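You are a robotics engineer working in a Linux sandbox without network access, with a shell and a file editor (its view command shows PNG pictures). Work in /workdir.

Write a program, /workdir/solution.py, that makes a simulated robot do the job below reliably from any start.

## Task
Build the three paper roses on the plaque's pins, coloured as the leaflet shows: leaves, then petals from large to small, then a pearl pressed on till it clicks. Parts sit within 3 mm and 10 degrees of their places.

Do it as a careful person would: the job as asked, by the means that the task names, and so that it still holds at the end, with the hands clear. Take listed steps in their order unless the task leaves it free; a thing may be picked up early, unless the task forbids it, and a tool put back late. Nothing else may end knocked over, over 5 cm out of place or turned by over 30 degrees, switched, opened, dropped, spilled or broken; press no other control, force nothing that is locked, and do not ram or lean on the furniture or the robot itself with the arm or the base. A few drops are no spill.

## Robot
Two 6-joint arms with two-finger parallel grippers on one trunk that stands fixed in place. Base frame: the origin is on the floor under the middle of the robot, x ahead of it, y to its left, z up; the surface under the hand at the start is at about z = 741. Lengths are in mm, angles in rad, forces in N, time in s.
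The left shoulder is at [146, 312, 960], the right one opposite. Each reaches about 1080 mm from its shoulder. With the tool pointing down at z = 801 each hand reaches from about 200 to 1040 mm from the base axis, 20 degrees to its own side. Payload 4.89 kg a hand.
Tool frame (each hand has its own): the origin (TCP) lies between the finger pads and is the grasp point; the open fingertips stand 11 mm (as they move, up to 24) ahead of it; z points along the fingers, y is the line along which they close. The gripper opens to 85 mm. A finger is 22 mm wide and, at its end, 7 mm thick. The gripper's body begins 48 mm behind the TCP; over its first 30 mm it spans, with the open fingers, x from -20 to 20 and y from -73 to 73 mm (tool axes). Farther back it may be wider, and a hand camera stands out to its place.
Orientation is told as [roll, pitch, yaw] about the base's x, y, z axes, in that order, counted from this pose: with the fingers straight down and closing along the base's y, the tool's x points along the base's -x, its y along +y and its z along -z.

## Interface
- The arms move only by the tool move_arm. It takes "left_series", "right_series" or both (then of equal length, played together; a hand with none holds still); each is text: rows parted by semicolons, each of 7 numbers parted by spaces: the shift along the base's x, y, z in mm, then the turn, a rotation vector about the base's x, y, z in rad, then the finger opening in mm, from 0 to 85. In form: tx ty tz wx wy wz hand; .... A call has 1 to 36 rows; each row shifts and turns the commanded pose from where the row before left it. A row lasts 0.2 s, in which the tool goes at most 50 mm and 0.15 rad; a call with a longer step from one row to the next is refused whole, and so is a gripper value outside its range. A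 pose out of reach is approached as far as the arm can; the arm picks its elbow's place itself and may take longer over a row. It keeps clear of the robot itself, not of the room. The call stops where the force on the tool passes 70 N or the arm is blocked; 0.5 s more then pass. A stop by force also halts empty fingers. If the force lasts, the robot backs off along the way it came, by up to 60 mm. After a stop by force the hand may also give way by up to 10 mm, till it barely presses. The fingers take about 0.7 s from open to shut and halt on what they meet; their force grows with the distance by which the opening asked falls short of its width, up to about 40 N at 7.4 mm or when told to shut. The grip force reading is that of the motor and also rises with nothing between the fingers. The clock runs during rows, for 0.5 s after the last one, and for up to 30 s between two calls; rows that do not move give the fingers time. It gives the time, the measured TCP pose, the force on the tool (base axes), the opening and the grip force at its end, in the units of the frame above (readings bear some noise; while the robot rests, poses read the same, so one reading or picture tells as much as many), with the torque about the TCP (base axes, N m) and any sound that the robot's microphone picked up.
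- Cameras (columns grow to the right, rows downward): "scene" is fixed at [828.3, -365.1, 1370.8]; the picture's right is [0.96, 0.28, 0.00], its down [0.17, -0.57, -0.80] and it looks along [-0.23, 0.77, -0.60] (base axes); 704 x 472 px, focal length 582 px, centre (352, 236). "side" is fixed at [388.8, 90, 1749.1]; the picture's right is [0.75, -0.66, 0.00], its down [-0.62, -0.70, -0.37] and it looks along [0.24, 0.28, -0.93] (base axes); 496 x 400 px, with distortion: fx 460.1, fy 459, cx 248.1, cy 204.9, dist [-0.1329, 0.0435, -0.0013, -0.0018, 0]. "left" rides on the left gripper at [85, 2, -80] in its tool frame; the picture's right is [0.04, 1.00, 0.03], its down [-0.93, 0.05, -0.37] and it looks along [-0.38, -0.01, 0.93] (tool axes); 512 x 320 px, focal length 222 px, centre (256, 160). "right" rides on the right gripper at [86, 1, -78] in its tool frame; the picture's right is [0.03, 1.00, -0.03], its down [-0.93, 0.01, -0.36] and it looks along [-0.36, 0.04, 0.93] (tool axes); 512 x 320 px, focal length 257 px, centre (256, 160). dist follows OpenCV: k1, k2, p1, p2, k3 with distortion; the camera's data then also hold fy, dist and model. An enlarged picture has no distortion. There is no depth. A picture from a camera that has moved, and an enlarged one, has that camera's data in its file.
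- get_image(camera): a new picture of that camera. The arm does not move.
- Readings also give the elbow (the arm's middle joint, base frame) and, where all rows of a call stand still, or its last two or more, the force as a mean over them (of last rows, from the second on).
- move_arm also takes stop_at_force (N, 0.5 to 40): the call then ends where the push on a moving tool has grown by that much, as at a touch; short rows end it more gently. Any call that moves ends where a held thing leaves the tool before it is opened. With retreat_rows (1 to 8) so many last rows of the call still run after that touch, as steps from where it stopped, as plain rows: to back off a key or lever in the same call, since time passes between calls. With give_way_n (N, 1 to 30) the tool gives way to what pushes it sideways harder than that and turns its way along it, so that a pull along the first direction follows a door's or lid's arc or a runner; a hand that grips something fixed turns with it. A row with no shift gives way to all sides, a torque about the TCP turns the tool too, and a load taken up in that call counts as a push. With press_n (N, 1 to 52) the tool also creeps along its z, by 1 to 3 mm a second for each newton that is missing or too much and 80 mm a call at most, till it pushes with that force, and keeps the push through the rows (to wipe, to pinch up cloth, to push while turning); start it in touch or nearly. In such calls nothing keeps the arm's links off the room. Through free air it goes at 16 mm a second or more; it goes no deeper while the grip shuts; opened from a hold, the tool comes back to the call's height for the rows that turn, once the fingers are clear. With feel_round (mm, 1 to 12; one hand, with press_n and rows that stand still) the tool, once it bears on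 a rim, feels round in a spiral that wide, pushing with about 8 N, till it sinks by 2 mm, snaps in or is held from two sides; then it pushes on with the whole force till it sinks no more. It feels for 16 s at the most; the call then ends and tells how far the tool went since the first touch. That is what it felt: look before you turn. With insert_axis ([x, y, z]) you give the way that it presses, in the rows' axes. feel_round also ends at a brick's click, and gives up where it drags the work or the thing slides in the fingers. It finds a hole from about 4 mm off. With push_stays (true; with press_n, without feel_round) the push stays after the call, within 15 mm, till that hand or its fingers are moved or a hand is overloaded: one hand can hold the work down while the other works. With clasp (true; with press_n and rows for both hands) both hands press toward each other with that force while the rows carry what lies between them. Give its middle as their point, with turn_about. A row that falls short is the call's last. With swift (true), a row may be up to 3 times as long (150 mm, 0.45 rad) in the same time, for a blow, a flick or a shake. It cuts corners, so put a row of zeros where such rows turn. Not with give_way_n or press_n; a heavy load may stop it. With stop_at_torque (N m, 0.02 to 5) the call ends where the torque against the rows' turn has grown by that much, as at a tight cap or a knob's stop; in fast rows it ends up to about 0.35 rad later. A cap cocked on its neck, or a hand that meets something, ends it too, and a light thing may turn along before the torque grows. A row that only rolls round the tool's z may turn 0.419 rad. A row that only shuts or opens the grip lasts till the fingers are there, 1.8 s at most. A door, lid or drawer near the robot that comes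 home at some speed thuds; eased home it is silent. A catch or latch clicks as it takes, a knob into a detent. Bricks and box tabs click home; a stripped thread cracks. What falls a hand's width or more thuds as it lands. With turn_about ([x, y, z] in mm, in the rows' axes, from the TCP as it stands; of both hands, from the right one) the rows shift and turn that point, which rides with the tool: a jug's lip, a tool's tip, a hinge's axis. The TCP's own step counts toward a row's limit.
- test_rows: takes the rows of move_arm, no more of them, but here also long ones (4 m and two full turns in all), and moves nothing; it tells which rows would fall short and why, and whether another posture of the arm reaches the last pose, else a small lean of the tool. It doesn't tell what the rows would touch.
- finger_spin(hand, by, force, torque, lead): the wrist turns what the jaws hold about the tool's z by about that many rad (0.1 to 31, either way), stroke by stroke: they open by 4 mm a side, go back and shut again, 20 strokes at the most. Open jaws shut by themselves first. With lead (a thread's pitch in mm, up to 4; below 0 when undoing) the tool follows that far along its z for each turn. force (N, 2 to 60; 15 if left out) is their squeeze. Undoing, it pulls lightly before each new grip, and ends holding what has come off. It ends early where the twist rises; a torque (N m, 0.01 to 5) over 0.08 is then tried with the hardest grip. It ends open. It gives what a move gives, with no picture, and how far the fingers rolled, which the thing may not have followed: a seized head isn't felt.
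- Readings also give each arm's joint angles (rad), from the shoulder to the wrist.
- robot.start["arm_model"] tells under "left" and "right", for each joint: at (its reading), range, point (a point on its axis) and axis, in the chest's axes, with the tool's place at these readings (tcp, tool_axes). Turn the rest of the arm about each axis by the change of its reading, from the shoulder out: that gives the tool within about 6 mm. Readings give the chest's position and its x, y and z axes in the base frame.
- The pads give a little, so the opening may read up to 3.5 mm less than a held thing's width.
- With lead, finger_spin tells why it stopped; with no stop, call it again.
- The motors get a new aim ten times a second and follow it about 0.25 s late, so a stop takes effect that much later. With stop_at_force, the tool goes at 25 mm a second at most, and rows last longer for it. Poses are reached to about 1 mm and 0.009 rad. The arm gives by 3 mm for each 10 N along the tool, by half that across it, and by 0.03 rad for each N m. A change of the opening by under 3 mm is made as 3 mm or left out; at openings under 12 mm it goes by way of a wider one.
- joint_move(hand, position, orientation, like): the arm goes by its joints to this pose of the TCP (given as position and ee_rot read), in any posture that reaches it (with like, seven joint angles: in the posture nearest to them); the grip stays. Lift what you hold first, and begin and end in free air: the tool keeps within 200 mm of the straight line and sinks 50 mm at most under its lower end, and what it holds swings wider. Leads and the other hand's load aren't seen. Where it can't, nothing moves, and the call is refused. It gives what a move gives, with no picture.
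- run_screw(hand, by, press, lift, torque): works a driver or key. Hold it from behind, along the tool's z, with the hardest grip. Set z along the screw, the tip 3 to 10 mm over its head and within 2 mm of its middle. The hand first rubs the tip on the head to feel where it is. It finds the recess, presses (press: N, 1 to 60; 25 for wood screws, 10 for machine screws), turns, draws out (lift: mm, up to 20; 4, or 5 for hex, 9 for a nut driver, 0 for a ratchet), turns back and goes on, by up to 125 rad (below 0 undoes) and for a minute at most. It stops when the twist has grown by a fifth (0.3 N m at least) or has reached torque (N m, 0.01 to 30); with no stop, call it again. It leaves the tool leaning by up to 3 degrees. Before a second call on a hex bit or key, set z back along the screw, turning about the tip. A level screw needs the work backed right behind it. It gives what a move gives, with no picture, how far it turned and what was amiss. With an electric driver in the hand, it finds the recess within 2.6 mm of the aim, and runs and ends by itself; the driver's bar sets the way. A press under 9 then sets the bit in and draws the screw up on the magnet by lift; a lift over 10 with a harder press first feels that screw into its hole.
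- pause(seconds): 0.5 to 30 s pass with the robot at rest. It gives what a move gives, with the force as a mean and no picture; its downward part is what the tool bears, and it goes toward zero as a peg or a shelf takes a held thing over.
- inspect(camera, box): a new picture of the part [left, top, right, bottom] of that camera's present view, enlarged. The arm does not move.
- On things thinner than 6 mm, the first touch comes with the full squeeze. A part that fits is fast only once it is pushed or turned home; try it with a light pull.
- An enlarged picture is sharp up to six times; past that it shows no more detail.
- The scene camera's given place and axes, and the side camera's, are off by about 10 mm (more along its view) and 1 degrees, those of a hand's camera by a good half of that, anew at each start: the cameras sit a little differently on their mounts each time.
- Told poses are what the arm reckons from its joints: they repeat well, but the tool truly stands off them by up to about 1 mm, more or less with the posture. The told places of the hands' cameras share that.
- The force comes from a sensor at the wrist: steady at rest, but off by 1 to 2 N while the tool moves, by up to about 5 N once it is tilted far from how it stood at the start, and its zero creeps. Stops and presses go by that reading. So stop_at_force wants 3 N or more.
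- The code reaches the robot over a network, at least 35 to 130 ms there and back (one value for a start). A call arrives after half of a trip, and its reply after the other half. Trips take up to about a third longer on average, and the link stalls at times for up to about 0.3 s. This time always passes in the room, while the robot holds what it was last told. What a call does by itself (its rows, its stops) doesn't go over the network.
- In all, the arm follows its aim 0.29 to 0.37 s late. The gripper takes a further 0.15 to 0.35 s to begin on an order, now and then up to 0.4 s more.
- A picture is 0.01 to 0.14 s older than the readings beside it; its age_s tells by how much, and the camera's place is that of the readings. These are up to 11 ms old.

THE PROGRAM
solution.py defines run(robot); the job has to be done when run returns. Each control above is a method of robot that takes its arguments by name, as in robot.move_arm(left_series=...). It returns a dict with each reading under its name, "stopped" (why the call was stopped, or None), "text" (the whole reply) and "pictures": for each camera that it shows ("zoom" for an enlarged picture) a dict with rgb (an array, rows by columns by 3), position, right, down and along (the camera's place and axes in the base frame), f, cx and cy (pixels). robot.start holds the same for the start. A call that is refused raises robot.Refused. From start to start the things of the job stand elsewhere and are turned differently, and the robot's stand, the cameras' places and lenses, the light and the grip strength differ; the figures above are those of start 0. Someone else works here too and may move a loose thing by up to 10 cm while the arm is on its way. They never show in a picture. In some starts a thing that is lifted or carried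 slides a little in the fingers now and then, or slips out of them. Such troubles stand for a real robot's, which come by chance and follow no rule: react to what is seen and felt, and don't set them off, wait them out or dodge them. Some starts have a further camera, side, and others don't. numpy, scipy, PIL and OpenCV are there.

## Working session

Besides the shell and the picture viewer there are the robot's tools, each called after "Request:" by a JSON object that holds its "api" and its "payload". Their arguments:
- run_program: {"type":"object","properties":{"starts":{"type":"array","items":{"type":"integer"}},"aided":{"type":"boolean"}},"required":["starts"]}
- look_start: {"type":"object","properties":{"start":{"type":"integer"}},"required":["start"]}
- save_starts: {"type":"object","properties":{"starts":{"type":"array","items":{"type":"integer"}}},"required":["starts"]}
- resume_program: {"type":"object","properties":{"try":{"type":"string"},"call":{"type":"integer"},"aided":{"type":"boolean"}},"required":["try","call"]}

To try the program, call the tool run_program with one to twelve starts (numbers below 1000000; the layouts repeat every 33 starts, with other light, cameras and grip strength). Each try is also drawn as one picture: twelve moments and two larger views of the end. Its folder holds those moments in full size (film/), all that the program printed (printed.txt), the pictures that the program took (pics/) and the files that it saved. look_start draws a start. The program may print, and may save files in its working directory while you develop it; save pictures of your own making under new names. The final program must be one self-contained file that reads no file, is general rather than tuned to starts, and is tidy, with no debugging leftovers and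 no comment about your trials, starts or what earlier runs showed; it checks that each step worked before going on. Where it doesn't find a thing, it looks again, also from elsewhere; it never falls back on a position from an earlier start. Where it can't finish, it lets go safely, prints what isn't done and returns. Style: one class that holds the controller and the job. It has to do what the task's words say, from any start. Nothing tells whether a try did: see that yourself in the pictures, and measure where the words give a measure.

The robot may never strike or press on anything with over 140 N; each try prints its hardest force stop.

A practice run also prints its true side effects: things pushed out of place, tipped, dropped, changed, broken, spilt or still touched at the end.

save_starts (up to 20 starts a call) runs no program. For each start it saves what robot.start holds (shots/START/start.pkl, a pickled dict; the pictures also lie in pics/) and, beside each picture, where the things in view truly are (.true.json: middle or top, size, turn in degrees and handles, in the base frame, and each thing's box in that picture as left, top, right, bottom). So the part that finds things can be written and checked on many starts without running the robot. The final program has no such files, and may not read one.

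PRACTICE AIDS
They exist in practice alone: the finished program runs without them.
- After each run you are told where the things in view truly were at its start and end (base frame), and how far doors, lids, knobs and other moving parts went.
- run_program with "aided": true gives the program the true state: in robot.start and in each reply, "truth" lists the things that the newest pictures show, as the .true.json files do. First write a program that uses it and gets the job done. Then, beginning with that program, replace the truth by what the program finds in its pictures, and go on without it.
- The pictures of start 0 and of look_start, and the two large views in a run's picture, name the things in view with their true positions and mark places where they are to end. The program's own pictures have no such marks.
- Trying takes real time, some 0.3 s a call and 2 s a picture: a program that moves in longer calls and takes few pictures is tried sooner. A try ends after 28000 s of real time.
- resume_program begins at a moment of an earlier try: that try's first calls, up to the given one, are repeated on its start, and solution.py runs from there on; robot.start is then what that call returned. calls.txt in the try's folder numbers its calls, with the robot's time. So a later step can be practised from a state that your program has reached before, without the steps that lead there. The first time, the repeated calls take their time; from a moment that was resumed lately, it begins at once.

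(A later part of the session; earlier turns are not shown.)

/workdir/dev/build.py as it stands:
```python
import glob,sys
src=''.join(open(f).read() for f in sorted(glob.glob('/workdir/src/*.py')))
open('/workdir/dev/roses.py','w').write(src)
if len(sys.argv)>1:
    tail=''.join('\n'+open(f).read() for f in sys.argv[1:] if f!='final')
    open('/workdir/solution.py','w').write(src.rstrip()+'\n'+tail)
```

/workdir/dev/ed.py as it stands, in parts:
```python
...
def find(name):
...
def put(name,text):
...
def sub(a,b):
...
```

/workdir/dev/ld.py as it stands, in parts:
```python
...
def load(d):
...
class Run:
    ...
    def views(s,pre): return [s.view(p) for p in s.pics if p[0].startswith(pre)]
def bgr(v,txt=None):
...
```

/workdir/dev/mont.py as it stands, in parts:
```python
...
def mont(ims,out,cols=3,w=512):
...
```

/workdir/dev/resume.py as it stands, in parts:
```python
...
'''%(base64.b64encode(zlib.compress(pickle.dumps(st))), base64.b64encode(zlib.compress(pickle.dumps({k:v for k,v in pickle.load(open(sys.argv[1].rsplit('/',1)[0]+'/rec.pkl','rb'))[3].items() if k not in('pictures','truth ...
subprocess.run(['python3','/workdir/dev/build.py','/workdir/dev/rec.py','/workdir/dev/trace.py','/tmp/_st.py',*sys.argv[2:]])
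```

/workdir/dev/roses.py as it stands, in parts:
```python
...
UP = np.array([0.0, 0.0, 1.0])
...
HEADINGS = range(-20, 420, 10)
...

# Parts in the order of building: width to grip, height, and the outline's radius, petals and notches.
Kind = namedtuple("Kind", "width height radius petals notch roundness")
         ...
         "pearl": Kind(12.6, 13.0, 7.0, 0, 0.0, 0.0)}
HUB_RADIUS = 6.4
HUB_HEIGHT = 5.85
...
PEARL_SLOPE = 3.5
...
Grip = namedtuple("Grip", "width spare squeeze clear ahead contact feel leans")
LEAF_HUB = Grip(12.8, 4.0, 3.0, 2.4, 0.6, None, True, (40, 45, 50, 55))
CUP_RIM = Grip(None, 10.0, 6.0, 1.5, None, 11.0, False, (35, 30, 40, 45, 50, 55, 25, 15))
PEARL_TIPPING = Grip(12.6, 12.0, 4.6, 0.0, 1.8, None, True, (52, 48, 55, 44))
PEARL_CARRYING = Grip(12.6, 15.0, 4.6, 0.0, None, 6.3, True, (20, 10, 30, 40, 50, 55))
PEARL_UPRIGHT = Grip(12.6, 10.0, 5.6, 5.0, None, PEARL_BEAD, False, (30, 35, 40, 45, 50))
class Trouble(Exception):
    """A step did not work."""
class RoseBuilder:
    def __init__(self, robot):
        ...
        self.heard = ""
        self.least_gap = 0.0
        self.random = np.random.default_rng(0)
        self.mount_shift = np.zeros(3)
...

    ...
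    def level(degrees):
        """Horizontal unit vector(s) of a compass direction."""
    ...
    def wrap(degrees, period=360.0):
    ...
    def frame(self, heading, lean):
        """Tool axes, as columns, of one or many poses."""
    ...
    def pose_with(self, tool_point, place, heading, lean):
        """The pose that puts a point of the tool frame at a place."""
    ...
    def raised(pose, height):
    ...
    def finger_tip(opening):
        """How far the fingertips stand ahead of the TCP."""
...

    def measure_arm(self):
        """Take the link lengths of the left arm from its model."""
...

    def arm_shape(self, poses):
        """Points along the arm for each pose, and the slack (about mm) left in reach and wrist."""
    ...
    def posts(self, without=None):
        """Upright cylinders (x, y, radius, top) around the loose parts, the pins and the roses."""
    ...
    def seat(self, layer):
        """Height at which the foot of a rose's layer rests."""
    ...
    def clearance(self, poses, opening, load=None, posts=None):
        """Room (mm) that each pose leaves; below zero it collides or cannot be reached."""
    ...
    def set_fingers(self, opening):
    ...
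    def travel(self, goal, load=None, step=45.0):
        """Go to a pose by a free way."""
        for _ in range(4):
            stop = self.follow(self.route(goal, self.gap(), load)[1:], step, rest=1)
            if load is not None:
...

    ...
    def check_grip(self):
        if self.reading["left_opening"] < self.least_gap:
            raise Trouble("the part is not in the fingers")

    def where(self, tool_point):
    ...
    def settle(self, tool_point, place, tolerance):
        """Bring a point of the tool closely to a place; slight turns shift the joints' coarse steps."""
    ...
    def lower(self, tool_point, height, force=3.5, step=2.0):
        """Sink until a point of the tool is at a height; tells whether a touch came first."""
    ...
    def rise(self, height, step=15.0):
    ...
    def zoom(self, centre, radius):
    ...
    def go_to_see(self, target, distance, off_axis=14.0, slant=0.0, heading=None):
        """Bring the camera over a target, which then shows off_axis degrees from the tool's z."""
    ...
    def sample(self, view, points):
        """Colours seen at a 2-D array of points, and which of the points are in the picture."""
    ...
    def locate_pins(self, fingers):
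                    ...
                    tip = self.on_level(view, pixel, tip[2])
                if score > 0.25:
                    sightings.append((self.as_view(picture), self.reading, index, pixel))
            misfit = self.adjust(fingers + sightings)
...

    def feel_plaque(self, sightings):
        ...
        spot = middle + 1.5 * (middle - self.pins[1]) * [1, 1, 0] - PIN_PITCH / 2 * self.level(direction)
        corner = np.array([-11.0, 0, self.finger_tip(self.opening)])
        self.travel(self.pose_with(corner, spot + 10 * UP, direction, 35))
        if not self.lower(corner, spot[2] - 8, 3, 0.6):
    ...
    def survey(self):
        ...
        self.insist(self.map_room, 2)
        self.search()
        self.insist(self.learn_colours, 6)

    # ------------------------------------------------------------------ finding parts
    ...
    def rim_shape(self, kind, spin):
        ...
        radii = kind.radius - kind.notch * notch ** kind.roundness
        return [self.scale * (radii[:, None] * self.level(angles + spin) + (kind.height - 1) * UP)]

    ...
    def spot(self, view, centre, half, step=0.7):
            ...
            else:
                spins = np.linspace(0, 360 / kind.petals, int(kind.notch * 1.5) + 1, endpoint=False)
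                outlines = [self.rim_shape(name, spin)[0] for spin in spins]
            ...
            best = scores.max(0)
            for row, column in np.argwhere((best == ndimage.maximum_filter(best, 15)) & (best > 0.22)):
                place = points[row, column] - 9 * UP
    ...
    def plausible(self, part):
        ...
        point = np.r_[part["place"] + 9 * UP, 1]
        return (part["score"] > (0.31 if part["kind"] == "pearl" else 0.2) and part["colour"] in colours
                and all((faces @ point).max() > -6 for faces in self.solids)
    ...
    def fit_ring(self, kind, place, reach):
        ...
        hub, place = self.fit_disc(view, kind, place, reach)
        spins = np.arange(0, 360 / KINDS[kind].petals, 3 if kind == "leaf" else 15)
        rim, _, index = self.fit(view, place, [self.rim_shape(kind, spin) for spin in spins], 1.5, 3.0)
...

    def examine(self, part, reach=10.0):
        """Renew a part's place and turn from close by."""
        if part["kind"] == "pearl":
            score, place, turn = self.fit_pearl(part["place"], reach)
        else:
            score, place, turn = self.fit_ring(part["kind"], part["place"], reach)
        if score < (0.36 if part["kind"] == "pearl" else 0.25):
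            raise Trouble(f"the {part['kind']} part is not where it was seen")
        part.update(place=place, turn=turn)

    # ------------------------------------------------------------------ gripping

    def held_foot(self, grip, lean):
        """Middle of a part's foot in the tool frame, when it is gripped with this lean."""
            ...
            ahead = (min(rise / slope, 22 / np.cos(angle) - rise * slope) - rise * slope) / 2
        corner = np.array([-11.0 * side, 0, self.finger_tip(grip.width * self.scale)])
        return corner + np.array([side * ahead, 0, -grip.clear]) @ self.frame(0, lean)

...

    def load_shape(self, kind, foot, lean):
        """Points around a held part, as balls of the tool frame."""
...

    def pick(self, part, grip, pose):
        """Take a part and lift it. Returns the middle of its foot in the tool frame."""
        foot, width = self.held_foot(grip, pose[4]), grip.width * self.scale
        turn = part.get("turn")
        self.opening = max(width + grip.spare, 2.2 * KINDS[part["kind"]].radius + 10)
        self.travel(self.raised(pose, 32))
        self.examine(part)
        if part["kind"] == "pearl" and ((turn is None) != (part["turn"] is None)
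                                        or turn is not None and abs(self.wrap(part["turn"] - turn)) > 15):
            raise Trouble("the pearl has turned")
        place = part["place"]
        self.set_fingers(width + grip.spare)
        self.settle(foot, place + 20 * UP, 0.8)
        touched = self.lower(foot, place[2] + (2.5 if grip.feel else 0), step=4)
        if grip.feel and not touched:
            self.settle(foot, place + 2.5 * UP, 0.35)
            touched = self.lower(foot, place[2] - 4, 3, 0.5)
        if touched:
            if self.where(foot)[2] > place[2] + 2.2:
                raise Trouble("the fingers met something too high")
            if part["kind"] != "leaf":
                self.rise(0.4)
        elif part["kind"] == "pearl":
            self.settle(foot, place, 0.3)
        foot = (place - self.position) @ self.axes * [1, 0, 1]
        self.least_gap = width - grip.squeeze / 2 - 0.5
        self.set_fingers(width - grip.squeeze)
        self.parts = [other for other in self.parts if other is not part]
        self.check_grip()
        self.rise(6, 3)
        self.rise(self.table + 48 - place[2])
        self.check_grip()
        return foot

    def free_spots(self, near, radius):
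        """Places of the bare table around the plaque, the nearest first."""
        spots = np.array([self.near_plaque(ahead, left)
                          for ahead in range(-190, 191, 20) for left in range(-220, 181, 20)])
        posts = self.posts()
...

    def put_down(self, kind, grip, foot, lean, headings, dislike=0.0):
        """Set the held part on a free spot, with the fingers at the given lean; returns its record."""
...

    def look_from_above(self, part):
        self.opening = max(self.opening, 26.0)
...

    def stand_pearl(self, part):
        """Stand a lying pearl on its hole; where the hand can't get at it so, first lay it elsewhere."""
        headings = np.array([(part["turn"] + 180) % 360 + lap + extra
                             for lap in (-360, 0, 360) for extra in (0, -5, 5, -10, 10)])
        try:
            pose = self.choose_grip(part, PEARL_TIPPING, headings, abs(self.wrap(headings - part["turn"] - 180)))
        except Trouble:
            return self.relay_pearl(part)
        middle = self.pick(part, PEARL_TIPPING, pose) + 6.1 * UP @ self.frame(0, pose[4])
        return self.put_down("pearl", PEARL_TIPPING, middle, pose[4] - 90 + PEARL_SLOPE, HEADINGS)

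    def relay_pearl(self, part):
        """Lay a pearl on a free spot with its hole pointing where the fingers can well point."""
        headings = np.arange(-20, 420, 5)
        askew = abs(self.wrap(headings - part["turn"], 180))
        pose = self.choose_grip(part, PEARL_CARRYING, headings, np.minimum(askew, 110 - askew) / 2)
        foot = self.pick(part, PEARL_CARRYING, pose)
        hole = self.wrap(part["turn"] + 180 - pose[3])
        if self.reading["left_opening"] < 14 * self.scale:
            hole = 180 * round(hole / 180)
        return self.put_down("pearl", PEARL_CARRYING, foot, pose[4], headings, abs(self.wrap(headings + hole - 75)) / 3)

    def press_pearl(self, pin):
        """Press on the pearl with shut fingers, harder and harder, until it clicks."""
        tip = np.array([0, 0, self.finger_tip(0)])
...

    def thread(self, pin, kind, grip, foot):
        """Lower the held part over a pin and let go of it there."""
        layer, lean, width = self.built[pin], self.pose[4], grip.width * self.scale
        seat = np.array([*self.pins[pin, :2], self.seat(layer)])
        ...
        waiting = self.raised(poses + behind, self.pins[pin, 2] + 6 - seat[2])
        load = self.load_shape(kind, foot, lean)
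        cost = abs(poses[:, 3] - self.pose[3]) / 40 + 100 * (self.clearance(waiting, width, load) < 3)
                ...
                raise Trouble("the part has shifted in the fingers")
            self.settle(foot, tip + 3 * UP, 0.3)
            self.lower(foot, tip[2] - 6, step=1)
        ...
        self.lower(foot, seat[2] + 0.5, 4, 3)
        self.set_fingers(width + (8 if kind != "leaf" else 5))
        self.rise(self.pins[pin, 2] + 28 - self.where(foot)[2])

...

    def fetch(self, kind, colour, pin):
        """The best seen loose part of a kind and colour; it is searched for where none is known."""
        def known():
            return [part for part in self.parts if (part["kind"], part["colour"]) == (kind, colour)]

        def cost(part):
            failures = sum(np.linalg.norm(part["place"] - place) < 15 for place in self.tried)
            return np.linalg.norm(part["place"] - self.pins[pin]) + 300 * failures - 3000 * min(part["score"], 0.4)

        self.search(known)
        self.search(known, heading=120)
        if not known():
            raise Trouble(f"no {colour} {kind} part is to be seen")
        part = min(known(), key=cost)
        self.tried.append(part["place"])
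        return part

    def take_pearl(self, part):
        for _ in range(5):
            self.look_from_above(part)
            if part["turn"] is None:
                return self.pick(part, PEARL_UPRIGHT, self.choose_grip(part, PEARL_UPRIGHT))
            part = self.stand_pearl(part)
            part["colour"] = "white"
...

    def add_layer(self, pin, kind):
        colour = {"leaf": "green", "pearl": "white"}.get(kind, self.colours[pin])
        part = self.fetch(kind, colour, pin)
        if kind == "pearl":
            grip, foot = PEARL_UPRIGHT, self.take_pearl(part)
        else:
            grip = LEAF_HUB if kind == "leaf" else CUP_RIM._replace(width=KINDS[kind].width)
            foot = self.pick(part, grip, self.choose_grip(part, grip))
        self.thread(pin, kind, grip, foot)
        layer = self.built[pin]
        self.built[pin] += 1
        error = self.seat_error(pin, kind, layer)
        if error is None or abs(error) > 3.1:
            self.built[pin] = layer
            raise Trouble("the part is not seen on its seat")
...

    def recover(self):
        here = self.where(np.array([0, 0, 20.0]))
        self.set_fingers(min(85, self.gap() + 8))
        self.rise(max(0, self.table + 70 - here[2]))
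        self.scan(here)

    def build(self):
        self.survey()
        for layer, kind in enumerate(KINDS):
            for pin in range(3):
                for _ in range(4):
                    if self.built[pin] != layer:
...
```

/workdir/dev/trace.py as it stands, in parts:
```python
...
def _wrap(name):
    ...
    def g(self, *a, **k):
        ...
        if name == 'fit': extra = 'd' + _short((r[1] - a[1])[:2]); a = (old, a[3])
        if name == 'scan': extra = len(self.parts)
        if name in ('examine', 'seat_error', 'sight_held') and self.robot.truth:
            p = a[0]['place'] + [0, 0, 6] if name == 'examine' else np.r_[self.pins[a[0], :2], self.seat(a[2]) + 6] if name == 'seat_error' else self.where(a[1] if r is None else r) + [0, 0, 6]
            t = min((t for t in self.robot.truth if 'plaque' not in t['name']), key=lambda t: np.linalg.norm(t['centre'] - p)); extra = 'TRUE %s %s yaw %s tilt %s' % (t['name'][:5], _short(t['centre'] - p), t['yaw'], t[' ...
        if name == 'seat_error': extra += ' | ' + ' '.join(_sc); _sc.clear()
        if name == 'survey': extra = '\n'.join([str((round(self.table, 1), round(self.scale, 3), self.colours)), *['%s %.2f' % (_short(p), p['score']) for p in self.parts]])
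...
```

```bash
cd /workdir && python3 - <<'E'
import sys,re; sys.path.insert(0,'dev')
from ed import *
s=open('src/a_head.py').read()
a=s.index('# Parts in the order'); z=s.index('HUB_RADIUS =')
s=s[:a]+'''# Parts in the order of building: width to grip and height; the outline's radius, petals, notches and
# their twist; and the step in degrees between the headings at which the pads bear well on it.
Kind = namedtuple("Kind", "width height radius petals notch roundness twist step")
KINDS = {"leaf": Kind(53.0, 9.0, 25.8, 5, 7.3, 1.5, 0.0, 9),
         "large": Kind(48.0, 12.0, 24.0, 6, 2.0, 2.8, -2.4, 12),
         "medium": Kind(37.0, 13.0, 18.3, 5, 1.2, 2.2, -5.0, 36),
         "small": Kind(26.0, 13.0, 12.4, 4, 0.3, 3.2, -12.5, 18),
         "pearl": Kind(12.6, 13.0, 7.0, 0, 0.0, 0.0, 0.0, 10)}
'''+s[z:]
open('src/a_head.py','w').write(s)
sub('Grip(12.8, 4.0, 3.0, 2.4, 0.6, None, True, (40, 45, 50, 55))','Grip(12.8, 4.0, 2.4, 3.0, -1.1, None, True, (40, 45, 50, 55, 32))')
sub('Grip(None, 10.0, 6.0, 1.5','Grip(None, 10.0, 2.6, 1.5')
sub('self.level(angles + spin)','self.level(angles + spin + kind.twist)')
sub('        self.least_gap = 0.0\n','        self.held = None\n')
sub('''        if self.reading["left_opening"] < self.least_gap:
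''','''        if self.reading["left_gripper_force"] < 2.5:
            self.held = None
''')
sub('3 if kind == "leaf" else 15)','2)')
sub('int(kind.notch * 1.5) + 1, endpoint','int(kind.notch * 1.3) + 2, endpoint')
sub('(best > 0.22)','(best > 0.17)')
sub('''(0.31 if part["kind"] == "pearl" else 0.2)''','''(0.22 if part["kind"] == "pearl" else 0.1)''')
put('scan','''
    def ground(self, place):
        """The point of the table, or of the plaque, under a place."""
        return np.array([*place[:2], self.seat(0) if self.plaque_distance(place) < 0 else self.table])

    def missing(self, kind, colour):
        """How many parts of a kind and colour are neither built in nor known to lie somewhere."""
        layer = list(KINDS).index(kind)
        wanted = sum(count <= layer and self.colour_for(pin, kind) == colour for pin, count in enumerate(self.built))
        return wanted - len(self.known(kind, colour))

    def known(self, kind, colour):
        return [part for part in self.parts if (part["kind"], part["colour"]) == (kind, colour)]

    def colour_for(self, pin, kind):
        return {"leaf": "green", "pearl": "white"}.get(kind, self.colours[pin])

    def scan(self, centre, heading=None):
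        """Look at a stretch of the table from above and renew what is known of the parts there."""
        def shown(part):
            ring = part["place"] + self.circle(KINDS[part["kind"]].radius + 12)
            return self.sample(view, ring[None])[1].all() and abs(ring - centre).max() < 190

        centre = np.array([*centre[:2], self.table])
        self.go_to_see(centre, 360, heading=heading)
        view = self.zoom(centre, 135)
        finds = self.spot(view, centre, 190) + [{**part, "score": 0.3} for part in self.parts if shown(part)]
        self.parts = [part for part in self.parts if not shown(part)]
        doubts = 0
        for part in sorted(finds, key=lambda find: -find["score"] * KINDS[find["kind"]].radius ** 0.5):
            if not all(self.apart(part, other) for other in self.parts):
                continue
            if part["score"] < 0.42:
                if doubts == 4 or self.missing(part["kind"], part["colour"]) < 1:
                    continue
                if not self.examine(part):
                    doubts += 1
                    continue
            self.parts.append(part)
''')
put('examine','''
    def examine(self, part, reach=10.0):
        """Renew a part's place and turn from an enlarged picture; tells whether it is there."""
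        place = self.ground(part["place"])
        if part["kind"] == "pearl":
            score, place, turn = self.fit_pearl(place, reach)
        else:
            score, place, turn = self.fit_ring(part["kind"], place, reach)
        there = score > (0.36 if part["kind"] == "pearl" else 0.28)
        if there:
            part.update(place=place, turn=turn)
        return there
''')
sub('''        self.search()
        self.insist(self.learn_colours, 6)''','''        self.insist(self.learn_colours, 6)
        self.search()''')
put('pick','''
    def pick(self, part, grip, pose):
        """Take a part and lift it."""
        foot, width = self.held_foot(grip, pose[4]), grip.width * self.scale
        turn = part["turn"]
        self.opening = max(width + grip.spare, 2.2 * KINDS[part["kind"]].radius + 10)
        self.travel(self.raised(pose, 32))
        if not self.examine(part):
            raise Trouble("the part is no longer where it was seen")
        if (turn is None) != (part["turn"] is None) or turn is not None and abs(
                self.wrap(part["turn"] - turn, 360 / max(KINDS[part["kind"]].petals, 1))) > 12:
            raise Trouble("the part has turned")
        place = part["place"]
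        self.set_fingers(width + grip.spare)
        self.settle(foot, place + 20 * UP, 0.8)
        touched = self.lower(foot, place[2] + (2.5 if grip.feel else 0), step=4)
        if grip.feel and not touched:
            self.settle(foot, place + 2.5 * UP, 0.45)
            touched = self.lower(foot, place[2] - 4, 3, 0.5)
        if touched:
            if self.where(foot)[2] > place[2] + 2.5:
                raise Trouble("the fingers met something too high")
            if part["kind"] != "leaf":
                self.rise(0.4)
        elif part["kind"] == "pearl":
            self.settle(foot, place, 0.45)
        foot = (place - self.position) @ self.axes * [1, 0, 1]
        self.set_fingers(width - grip.squeeze)
        if self.reading["left_gripper_force"] < 6:
            self.set_fingers(width + 3)
            self.set_fingers(width - grip.squeeze - 1)
        self.check_grip()
        self.held = {"part": part, "grip": grip, "foot": foot, "lean": pose[4]}
        self.parts = [other for other in self.parts if other is not part]
        self.rise(6, 3)
        self.rise(self.table + 24 - place[2])
        self.check_grip()
''')
put('load_shape','''
    def load_shape(self):
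        """Points around the held part, as balls of the tool frame."""
        ring = self.circle(KINDS[self.held["part"]["kind"]].width * self.scale / 2, 4)[::6]
        points = np.vstack([ring, ring * [0.5, 0.5, 0], [0, 0, 0]]) @ self.frame(0, self.held["lean"])
        return np.c_[self.held["foot"] + points, np.zeros(len(points))]
''')
put('put_down','''
    def plan_put_down(self, kind, grip, lean, headings=HEADINGS, dislike=0.0):
        """A pose in which the fingers, at this lean, touch a free spot of the table."""
        width = grip.width * self.scale
        spots = self.free_spots(self.near_plaque(-130, -60), KINDS[kind].radius + 28)[:24]
        poses = np.array([self.pose_with(self.low_corner(width, lean), spot, heading, lean)
                          for spot in spots for heading in headings])
        cost = np.add.outer(np.arange(len(spots)) / 5, abs(np.array(headings) - self.pose[3]) / 30 + dislike)
        return self.best_pose(poses, cost.ravel(), width + grip.spare, self.posts())

    def put_down(self, pose):
        """Set the held part on the table."""
        part, grip, foot = self.held["part"], self.held["grip"], self.held["foot"]
        width = grip.width * self.scale
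        corner = self.low_corner(width, pose[4])
        self.travel(self.raised(pose, 22), self.load_shape(), 30)
        if self.lower(corner, self.table + 7, step=3) or self.lower(corner, self.table - 4, 3, 0.5):
            self.rise(0.4)
        part["place"] = self.ground(self.where(foot))
        self.parts.append(part)
        self.let_go(grip.spare)
        self.rise(35)

    def let_go(self, spare):
        self.held = None
        self.set_fingers(min(85, self.reading["left_opening"] + spare))
''')
sub('''        corner = np.array([-11.0 * side, 0, self.finger_tip(grip.width * self.scale)])
''','''        corner = self.low_corner(grip.width * self.scale, lean)
''')
sub('''        corner = np.array([-11.0, 0, self.finger_tip(self.opening)])
''','''        corner = self.low_corner(self.opening, 35)
''')
sub('''    def measure_arm(self):''','''    def low_corner(self, opening, lean):
        """The point between the lowest corners of the finger pads, in the tool frame."""
        return np.array([-11.0 if lean >= 0 else 11.0, 0, self.finger_tip(opening)])

    def measure_arm(self):''')
put('look_from_above','')
put('stand_pearl','''
    def stand_pearl(self, part):
        """Stand a lying pearl on its hole; where the hand can't get at it so, first lay it elsewhere."""
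        headings = np.array([(part["turn"] + 180) % 360 + lap + extra
                             for lap in (-360, 0, 360) for extra in (0, -5, 5, -10, 10)])
        try:
            pose = self.choose_grip(part, PEARL_TIPPING, headings, abs(self.wrap(headings - part["turn"] - 180)))
            upright = self.plan_put_down("pearl", PEARL_TIPPING, pose[4] - 90 + PEARL_SLOPE)
        except Trouble:
            self.relay_pearl(part)
            return
        self.pick(part, PEARL_TIPPING, pose)
        self.put_down(upright)
''')
put('relay_pearl','''
    def relay_pearl(self, part):
        """Lay a pearl on a free spot with its hole pointing where the fingers can well point."""
        headings = np.arange(-20, 420, 5)
        askew = abs(self.wrap(headings - part["turn"], 180))
        pose = self.choose_grip(part, PEARL_CARRYING, headings, np.minimum(askew, 110 - askew) / 2)
        self.pick(part, PEARL_CARRYING, pose)
        hole = self.wrap(part["turn"] + 180 - pose[3])
        if self.reading["left_opening"] < 14 * self.scale:
            hole = 180 * round(hole / 180)
        dislike = abs(self.wrap(headings + hole - 75)) / 3
        self.put_down(self.plan_put_down("pearl", PEARL_CARRYING, pose[4], headings, dislike))
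''')
sub('''    def thread(self, pin, kind, grip, foot):
        """Lower the held part over a pin and let go of it there."""
''','''    def thread(self, pin):
        """Lower the held part over a pin and let go of it there."""
        kind, grip, foot = self.held["part"]["kind"], self.held["grip"], self.held["foot"]
''')
sub('load = self.load_shape(kind, foot, lean)','load = self.load_shape()')
sub('''        self.set_fingers(width + (8 if kind != "leaf" else 5))
''','''        self.let_go(5 if kind == "leaf" else 8)
''')
sub('self.settle(foot, tip + 3 * UP, 0.3)','self.settle(foot, tip + 3 * UP, 0.45)')
sub('''        if score > 0.25:
            self.pins[pin] = found''','''        if score > 0.22:
            self.pins[pin] = found''')
put('fetch','''
    def fetch(self, kind, colour, pin):
        """Go and look at a loose part of a kind and colour; it is searched for where none is known."""
        def cost(part):
            failures = sum(np.linalg.norm(part["place"] - place) < 15 for place in self.tried)
            return np.linalg.norm(part["place"] - self.pins[pin]) + 300 * failures

        for heading in (None, 130):
            self.search(lambda: self.known(kind, colour), heading)
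        if not self.known(kind, colour):
            raise Trouble(f"no {colour} one is to be seen")
        part = min(self.known(kind, colour), key=cost)
        self.tried.append(part["place"])
        return self.revisit(part)

    def revisit(self, part):
        """Look at a part and its neighbours again; returns its new record."""
        self.scan(part["place"], 70)
        for other in self.known(part["kind"], part["colour"]):
            if np.linalg.norm((other["place"] - part["place"])[:2]) < 15 and self.examine(other):
                return other
        raise Trouble("the part is no longer where it was seen")
''')
put('take_pearl','''
    def take_ring(self, part):
        kind = KINDS[part["kind"]]
        grip = LEAF_HUB if part["kind"] == "leaf" else CUP_RIM._replace(width=kind.width)
        steps = np.arange(-120, 420, kind.step / 3) / kind.step
        dislike = 25 * abs(self.wrap(steps, 1)) + self.random.uniform(0, 1, len(steps))
        self.pick(part, grip, self.choose_grip(part, grip, part["turn"] + (steps + 0.5) * kind.step, dislike))

    def take_pearl(self, part):
        for _ in range(4):
            if part["turn"] is None:
                self.pick(part, PEARL_UPRIGHT, self.choose_grip(part, PEARL_UPRIGHT))
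                return
            self.stand_pearl(part)
            part = self.revisit(part)
        raise Trouble("the pearl does not stand")
''')
sub('steps = np.arange(-120, 420, kind.step / 3) / kind.step','steps = np.arange(-120 // kind.step, 420 // kind.step, 1 if kind.step < 20 else 1 / 4)')
put('add_layer','''
    def add_layer(self, pin, kind):
        part = self.fetch(kind, self.colour_for(pin, kind), pin)
        (self.take_pearl if kind == "pearl" else self.take_ring)(part)
        self.thread(pin)
        layer = self.built[pin]
        self.built[pin] += 1
        error = self.seat_error(pin, kind, layer)
        if error is None or not -3.1 < error < 4.6:
            self.built[pin] = layer
            raise Trouble("the part is not seen on its seat")
        if kind == "pearl" and not self.press_pearl(pin):
            print("no click")
''')
put('recover','''
    def recover(self):
        here = self.where(np.array([0, 0, 20.0]))
        if self.held and self.reading["left_gripper_force"] > 2.5:
            self.rise(10)
            self.put_down(self.plan_put_down(self.held["part"]["kind"], self.held["grip"], self.held["lean"]))
        else:
            self.let_go(4)
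            self.rise(max(0, self.table + 70 - here[2]))
        self.scan(self.position)
''')
sub('for _ in range(4):\n                    if self.built','for _ in range(6):\n                    if self.built')
s=open('dev/trace.py').read()
s=s.replace("        if name == 'scan': extra = len(self.parts)","        if name == 'scan': extra = len(self.parts)\n        if name == 'fit' and old == 'examine': _sc.append('%d' % (100 * r[0])); return r")
s=s.replace("if name == 'seat_error': extra +=","if name in ('seat_error', 'examine'): extra +=")
open('dev/trace.py','w').write(s)
E
python3 dev/build.py dev/rec.py dev/trace.py; python3 -m pyflakes dev/roses.py 2>/dev/null
```

```text
(no output)
```

Request:
{"api": "run_program", "payload": {"starts": [7,8,9,10,11,12], "aided": true}}

```text
start 7: the program ran to its end; ended at 930 s after 620 calls; force stops 0; side effects: none; picture: runs/027_start7/film.png
truly, at the start (base frame, mm): leaf ring middle [956.0, 123.0, 744.0], turned -152.0 degrees; leaf ring middle [596.0, 202.0, 744.0], turned 122.0 degrees; leaf ring middle [663.0, 244.0, 744.0], turned 7.0 degrees; large petal cup middle [613.0, 344.0, 745.0], turned -6.0 degrees; large petal cup middle [601.0, 513.0, 745.0], turned -139.0 degrees; large petal cup middle [646.0, 565.0, 745.0], turned 136.0 degrees; medium petal cup middle [903.0, 209.0, 746.0], turned -96.0 degrees; medium petal cup middle [923.0, 276.0, 746.0], turned -171.0 degrees; medium petal cup middle [655.0, 653.0, 746.0], turned 60.0 degrees; small petal cup middle [886.0, 457.0, 746.0], turned -42.0 degrees; small petal cup middle [722.0, 187.0, 746.0], turned -178.0 degrees; small petal cup middle [911.0, 656.0, 746.0], turned -100.0 degrees; pearl stud middle [837.0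, 590.0, 745.0], turned 90.0 degrees; pearl stud middle [852.0, 425.0, 745.0], turned -6.0 degrees; pearl stud middle [940.0, 396.0, 745.0], turned 165.0 degrees; short shop wall middle [745.0, 35.0, 783.0], turned -42.0 degrees
truly, at the end (base frame, mm): leaf ring middle [760.0, 344.0, 755.0], turned -154.0 degrees; leaf ring middle [761.0, 416.0, 755.0], turned 117.0 degrees; leaf ring middle [762.0, 488.0, 755.0], turned 8.0 degrees; large petal cup middle [761.0, 488.0, 762.0], turned -4.0 degrees; large petal cup middle [761.0, 416.0, 762.0], turned -137.0 degrees; large petal cup middle [761.0, 344.0, 762.0], turned 141.0 degrees; medium petal cup middle [762.0, 488.0, 768.0], turned -94.0 degrees; medium petal cup middle [761.0, 416.0, 768.0], turned -171.0 degrees; medium petal cup middle [761.0, 344.0, 768.0], turned 62.0 degrees; small petal cup middle [761.0, 488.0, 774.0], turned -47.0 degrees; small petal cup middle [761.0, 416.0, 774.0], turned -165.0 degrees; small petal cup middle [761.0, 344.0, 774.0], turned -100.0 degrees; pearl stud middle [760.0, 344.0, 783.0], turned 72.0 degrees; pearl stud middle [761.0, 488.0, 783.0], turned 98.0 degrees; pearl stud middle [761.0, 416.0, 783.0], turned 46.0 degrees; door plaque middle [751.0, 416.0, 760.0], turned -90.0 degrees
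rose 3, large: the part is no longer where it was seen
built [5, 5, 5]

start 8: the program ran to its end; ended at 804 s after 555 calls; force stops 0; side effects: none; picture: runs/027_start8/film.png
truly, at the start (base frame, mm): leaf ring middle [699.0, 481.0, 740.0], turned 176.0 degrees; leaf ring middle [559.0, 384.0, 740.0], turned 55.0 degrees; leaf ring middle [893.0, 143.0, 740.0], turned -61.0 degrees; large petal cup middle [707.0, 91.0, 742.0], turned 13.0 degrees; large petal cup middle [759.0, 271.0, 742.0], turned -138.0 degrees; large petal cup middle [830.0, 403.0, 742.0], turned 136.0 degrees; medium petal cup middle [454.0, 152.0, 742.0], turned -163.0 degrees; medium petal cup middle [548.0, 57.0, 742.0], turned 146.0 degrees; medium petal cup middle [547.0, 294.0, 742.0], turned 178.0 degrees; small petal cup middle [884.0, 298.0, 742.0], turned -23.0 degrees; small petal cup middle [908.0, 545.0, 742.0], turned -35.0 degrees; small petal cup middle [481.0, 533.0, 742.0], turned -113.0 degrees; pearl stud middle [719.0, 140.0, 742.0], turned 105.0 degrees; pearl stud middle [569.0, 516.0, 742.0], turned 26.0 degrees; pearl stud middle [832.0, 164.0, 742.0], turned -43.0 degrees; short shop wall middle [738.0, -86.0, 781.0], turned -35.0 degrees
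truly, at the end (base frame, mm): leaf ring middle [682.0, 379.0, 752.0], turned 173.0 degrees; leaf ring middle [684.0, 306.0, 752.0], turned 45.0 degrees; leaf ring middle [684.0, 233.0, 752.0], turned -53.0 degrees; large petal cup middle [682.0, 379.0, 759.0], turned 19.0 degrees; large petal cup middle [684.0, 306.0, 759.0], turned -137.0 degrees; large petal cup middle [684.0, 233.0, 759.0], turned 133.0 degrees; medium petal cup middle [683.0, 379.0, 765.0], turned -162.0 degrees; medium petal cup middle [684.0, 306.0, 765.0], turned 150.0 degrees; medium petal cup middle [685.0, 233.0, 765.0], turned 177.0 degrees; small petal cup middle [683.0, 379.0, 771.0], turned -27.0 degrees; small petal cup middle [684.0, 306.0, 771.0], turned -27.0 degrees; small petal cup middle [685.0, 233.0, 771.0], turned -117.0 degrees; pearl stud middle [683.0, 306.0, 780.0], turned 73.0 degrees; pearl stud middle [682.0, 379.0, 780.0], turned 67.0 degrees; pearl stud middle [685.0, 233.0, 780.0], turned 93.0 degrees; door plaque middle [674.0, 306.0, 757.0], turned -89.0 degrees
rose 2, large: the part is no longer where it was seen
built [5, 5, 5]

start 9: the program ran to its end; ended at 775 s after 557 calls; force stops 0; side effects: none; picture: runs/027_start9/film.png
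truly, at the start (base frame, mm): leaf ring middle [824.0, 111.0, 750.0], turned 25.0 degrees; leaf ring middle [654.0, -9.0, 750.0], turned -34.0 degrees; leaf ring middle [900.0, 142.0, 750.0], turned 168.0 degrees; large petal cup middle [808.0, 382.0, 751.0], turned -167.0 degrees; large petal cup middle [718.0, 464.0, 751.0], turned -108.0 degrees; large petal cup middle [606.0, 192.0, 751.0], turned 6.0 degrees; medium petal cup middle [816.0, 233.0, 752.0], turned -70.0 degrees; medium petal cup middle [946.0, 380.0, 752.0], turned 175.0 degrees; medium petal cup middle [714.0, 389.0, 752.0], turned -174.0 degrees; small petal cup middle [795.0, 191.0, 752.0], turned -143.0 degrees; small petal cup middle [760.0, -26.0, 752.0], turned 175.0 degrees; small petal cup middle [920.0, 195.0, 752.0], turned -68.0 degrees; pearl stud middle [919.0, -40.0, 752.0], turned -2.0 degrees; pearl stud middle [642.0, 360.0, 752.0], turned 96.0 degrees; pearl stud middle [739.0, 13.0, 752.0], turned -23.0 degrees; street lamp middle [641.0, -211.0, 791.0], turned -87.0 degrees
truly, at the end (base frame, mm): leaf ring middle [739.0, 297.0, 762.0], turned 27.0 degrees; leaf ring middle [719.0, 147.0, 762.0], turned -43.0 degrees; leaf ring middle [729.0, 223.0, 762.0], turned 166.0 degrees; large petal cup middle [738.0, 298.0, 769.0], turned -166.0 degrees; large petal cup middle [729.0, 222.0, 769.0], turned -106.0 degrees; large petal cup middle [718.0, 148.0, 769.0], turned 6.0 degrees; medium petal cup middle [739.0, 298.0, 776.0], turned -73.0 degrees; medium petal cup middle [729.0, 222.0, 776.0], turned 171.0 degrees; medium petal cup middle [719.0, 148.0, 776.0], turned -170.0 degrees; small petal cup middle [739.0, 298.0, 782.0], turned -144.0 degrees; small petal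 cup middle [729.0, 223.0, 782.0], turned -147.0 degrees; small petal cup middle [718.0, 147.0, 782.0], turned -66.0 degrees; pearl stud middle [718.0, 147.0, 791.0], turned 71.0 degrees; pearl stud middle [739.0, 298.0, 791.0], turned 80.0 degrees; pearl stud middle [728.0, 223.0, 791.0], turned 62.0 degrees; door plaque middle [719.0, 224.0, 767.0], turned -98.0 degrees
built [5, 5, 5]

start 10: the program ran to its end; ended at 803 s after 546 calls; force stops 0; side effects: none; picture: runs/027_start10/film.png
truly, at the start (base frame, mm): leaf ring middle [937.0, 428.0, 743.0], turned -150.0 degrees; leaf ring middle [908.0, 194.0, 743.0], turned 79.0 degrees; leaf ring middle [860.0, 12.0, 743.0], turned -65.0 degrees; large petal cup middle [580.0, 102.0, 745.0], turned 19.0 degrees; large petal cup middle [771.0, 424.0, 745.0], turned -35.0 degrees; large petal cup middle [702.0, 37.0, 745.0], turned 79.0 degrees; medium petal cup middle [983.0, 203.0, 745.0], turned -175.0 degrees; medium petal cup middle [572.0, 292.0, 745.0], turned 149.0 degrees; medium petal cup middle [664.0, 301.0, 745.0], turned -173.0 degrees; small petal cup middle [1054.0, 394.0, 745.0], turned 40.0 degrees; small petal cup middle [476.0, 41.0, 745.0], turned -92.0 degrees; small petal cup middle [956.0, 306.0, 745.0], turned 172.0 degrees; pearl stud middle [854.0, 69.0, 745.0], turned 106.0 degrees; pearl stud middle [833.0, 151.0, 745.0], turned 145.0 degrees; pearl stud middle [916.0, 81.0, 745.0], turned 123.0 degrees; street lamp middle [675.0, -121.0, 787.0], turned -124.0 degrees
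truly, at the end (base frame, mm): leaf ring middle [744.0, 158.0, 755.0], turned -142.0 degrees; leaf ring middle [767.0, 302.0, 755.0], turned 84.0 degrees; leaf ring middle [755.0, 230.0, 755.0], turned -51.0 degrees; large petal cup middle [767.0, 302.0, 762.0], turned 20.0 degrees; large petal cup middle [755.0, 230.0, 762.0], turned -34.0 degrees; large petal cup middle [743.0, 158.0, 762.0], turned 85.0 degrees; medium petal cup middle [767.0, 302.0, 768.0], turned -156.0 degrees; medium petal cup middle [755.0, 230.0, 768.0], turned 150.0 degrees; medium petal cup middle [743.0, 158.0, 768.0], turned -167.0 degrees; small petal cup middle [1054.0, 394.0, 745.0], turned 40.0 degrees; small petal cup middle [756.0, 230.0, 774.0], turned -88.0 degrees; small petal cup middle [743.0, 158.0, 774.0], turned 167.0 degrees; pearl stud middle [743.0, 158.0, 783.0], turned 90.0 degrees; pearl stud middle [755.0, 230.0, 783.0], turned 37.0 degrees; pearl stud middle [916.0, 81.0, 745.0], turned 123.0 degrees; door plaque middle [745.0, 232.0, 760.0], turned -99.0 degrees
rose 1, small: no room for the hand
rose 1, small: no room for the hand
rose 1, small: no room for the hand
rose 1, small: no room for the hand
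rose 1, small: no room for the hand
rose 1, small: no room for the hand
built [3, 5, 5]

start 11: the program ran to its end; ended at 832 s after 594 calls; force stops 0; side effects: none; picture: runs/027_start11/film.png
truly, at the start (base frame, mm): leaf ring middle [497.0, 343.0, 736.0], turned -49.0 degrees; leaf ring middle [521.0, 568.0, 736.0], turned -148.0 degrees; leaf ring middle [750.0, 241.0, 736.0], turned -1.0 degrees; large petal cup middle [757.0, 308.0, 738.0], turned -67.0 degrees; large petal cup middle [518.0, 162.0, 738.0], turned 46.0 degrees; large petal cup middle [723.0, 455.0, 738.0], turned 41.0 degrees; medium petal cup middle [767.0, 614.0, 738.0], turned 124.0 degrees; medium petal cup middle [853.0, 508.0, 738.0], turned -24.0 degrees; medium petal cup middle [708.0, 665.0, 738.0], turned -176.0 degrees; small petal cup middle [598.0, 212.0, 738.0], turned 141.0 degrees; small petal cup middle [818.0, 374.0, 738.0], turned 113.0 degrees; small petal cup middle [445.0, 449.0, 738.0], turned 140.0 degrees; pearl stud middle [824.0, 282.0, 738.0], turned 100.0 degrees; pearl stud middle [701.0, 593.0, 738.0], turned -2.0 degrees; pearl stud middle [795.0, 688.0, 738.0], turned -80.0 degrees; street lamp middle [615.0, 0.0, 782.0], turned -89.0 degrees
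truly, at the end (base frame, mm): leaf ring middle [647.0, 410.0, 748.0], turned -47.0 degrees; leaf ring middle [637.0, 482.0, 748.0], turned -149.0 degrees; leaf ring middle [656.0, 338.0, 748.0], turned 7.0 degrees; large petal cup middle [637.0, 482.0, 755.0], turned -29.0 degrees; large petal cup middle [647.0, 410.0, 755.0], turned 42.0 degrees; large petal cup middle [656.0, 339.0, 755.0], turned 40.0 degrees; medium petal cup middle [637.0, 482.0, 761.0], turned 120.0 degrees; medium petal cup middle [647.0, 410.0, 761.0], turned -27.0 degrees; medium petal cup middle [657.0, 338.0, 761.0], turned 179.0 degrees; small petal cup middle [637.0, 482.0, 767.0], turned 136.0 degrees; small petal cup middle [647.0, 410.0, 767.0], turned 115.0 degrees; small petal cup middle [657.0, 338.0, 767.0], turned 134.0 degrees; pearl stud middle [646.0, 410.0, 776.0], turned 78.0 degrees; pearl stud middle [637.0, 482.0, 776.0], turned 92.0 degrees; pearl stud middle [656.0, 338.0, 776.0], turned 91.0 degrees; door plaque middle [637.0, 409.0, 753.0], turned -82.0 degrees
built [5, 5, 5]

start 12: the program ran to its end; ended at 903 s after 592 calls; force stops 0; side effects: none; picture: runs/027_start12/film.png
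truly, at the start (base frame, mm): leaf ring middle [901.0, 311.0, 742.0], turned 114.0 degrees; leaf ring middle [574.0, 16.0, 742.0], turned -62.0 degrees; leaf ring middle [813.0, -30.0, 742.0], turned 107.0 degrees; large petal cup middle [842.0, 359.0, 744.0], turned 45.0 degrees; large petal cup middle [789.0, 253.0, 744.0], turned -2.0 degrees; large petal cup middle [518.0, 489.0, 744.0], turned -105.0 degrees; medium petal cup middle [910.0, 476.0, 744.0], turned 66.0 degrees; medium petal cup middle [550.0, 185.0, 744.0], turned 39.0 degrees; medium petal cup middle [728.0, 44.0, 744.0], turned 95.0 degrees; small petal cup middle [493.0, 361.0, 744.0], turned -176.0 degrees; small petal cup middle [795.0, 177.0, 744.0], turned 47.0 degrees; small petal cup middle [629.0, 79.0, 744.0], turned 106.0 degrees; pearl stud middle [670.0, 464.0, 744.0], turned -140.0 degrees; pearl stud middle [485.0, 252.0, 744.0], turned 12.0 degrees; pearl stud middle [831.0, 116.0, 744.0], turned 47.0 degrees; short shop wall middle [642.0, -92.0, 782.0], turned -106.0 degrees
truly, at the end (base frame, mm): leaf ring middle [697.0, 337.0, 754.0], turned 122.0 degrees; leaf ring middle [685.0, 265.0, 754.0], turned -66.0 degrees; leaf ring middle [673.0, 192.0, 754.0], turned 101.0 degrees; large petal cup middle [697.0, 337.0, 761.0], turned 46.0 degrees; large petal cup middle [685.0, 264.0, 761.0], turned 4.0 degrees; large petal cup middle [673.0, 192.0, 761.0], turned -105.0 degrees; medium petal cup middle [697.0, 337.0, 767.0], turned 62.0 degrees; medium petal cup middle [685.0, 264.0, 767.0], turned 46.0 degrees; medium petal cup middle [674.0, 192.0, 767.0], turned 96.0 degrees; small petal cup middle [696.0, 337.0, 773.0], turned 178.0 degrees; small petal cup middle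 [685.0, 264.0, 773.0], turned 52.0 degrees; small petal cup middle [673.0, 192.0, 773.0], turned 104.0 degrees; pearl stud middle [696.0, 336.0, 782.0], turned 47.0 degrees; pearl stud middle [685.0, 264.0, 782.0], turned 95.0 degrees; pearl stud middle [673.0, 192.0, 782.0], turned 70.0 degrees; door plaque middle [675.0, 266.0, 759.0], turned -99.0 degrees
built [5, 5, 5]
```

```bash
cd /workdir && cat > /tmp/t1.py <<'E'
import sys; sys.path.insert(0,'/workdir/dev')
from ld import *
ims=[]
for s in (8,10):
    R=Run('/workdir/runs/027_start%d'%s); b=R.b; b.__dict__.update(pickle.load(open(R.d+'/state.pkl','rb')))
    v=R.views('survey')[-1]; foot,ac,up,w=b.leaflet
    ims.append(bgr(b.sample(v,b.grid(foot+w*(0.31*ac+0.16*up),75,0.22,ac,-up))[0][120:560]))
v=R.views('survey')[-16]; ims.append(bgr(v)); ims.append(bgr(np.float32(R.rec[0][3]['pictures']['scene']['rgb'])))
mont(ims,'/tmp/m.png',2,680)
p=b.known('small','pink')[0]; print(p, b.plaque, b.leaflet); print([round((f@np.r_[p['place'],1]).max()) for f in b.solids])
g=CUP_RIM._replace(width=26)
for lean in (15,35,55):
    P=np.array([b.pose_with(b.held_foot(g,lean),p['place'],h,lean) for h in range(-20,101,20)]); print(lean,b.arm_shape(P)[1].round(),b.clearance(P,36,posts=b.posts(p)).round())
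E
python3 /tmp/t1.py
```

```text
Traceback (most recent call last):
  File "/tmp/t1.py", line 10, in <module>
    p=b.known('small','pink')[0]; print(p, b.plaque, b.leaflet); print([round((f@np.r_[p['place'],1]).max()) for f in b.solids])
      ~~~~~~~~~~~~~~~~~~~~~~~^^^
IndexError: list index out of range
```

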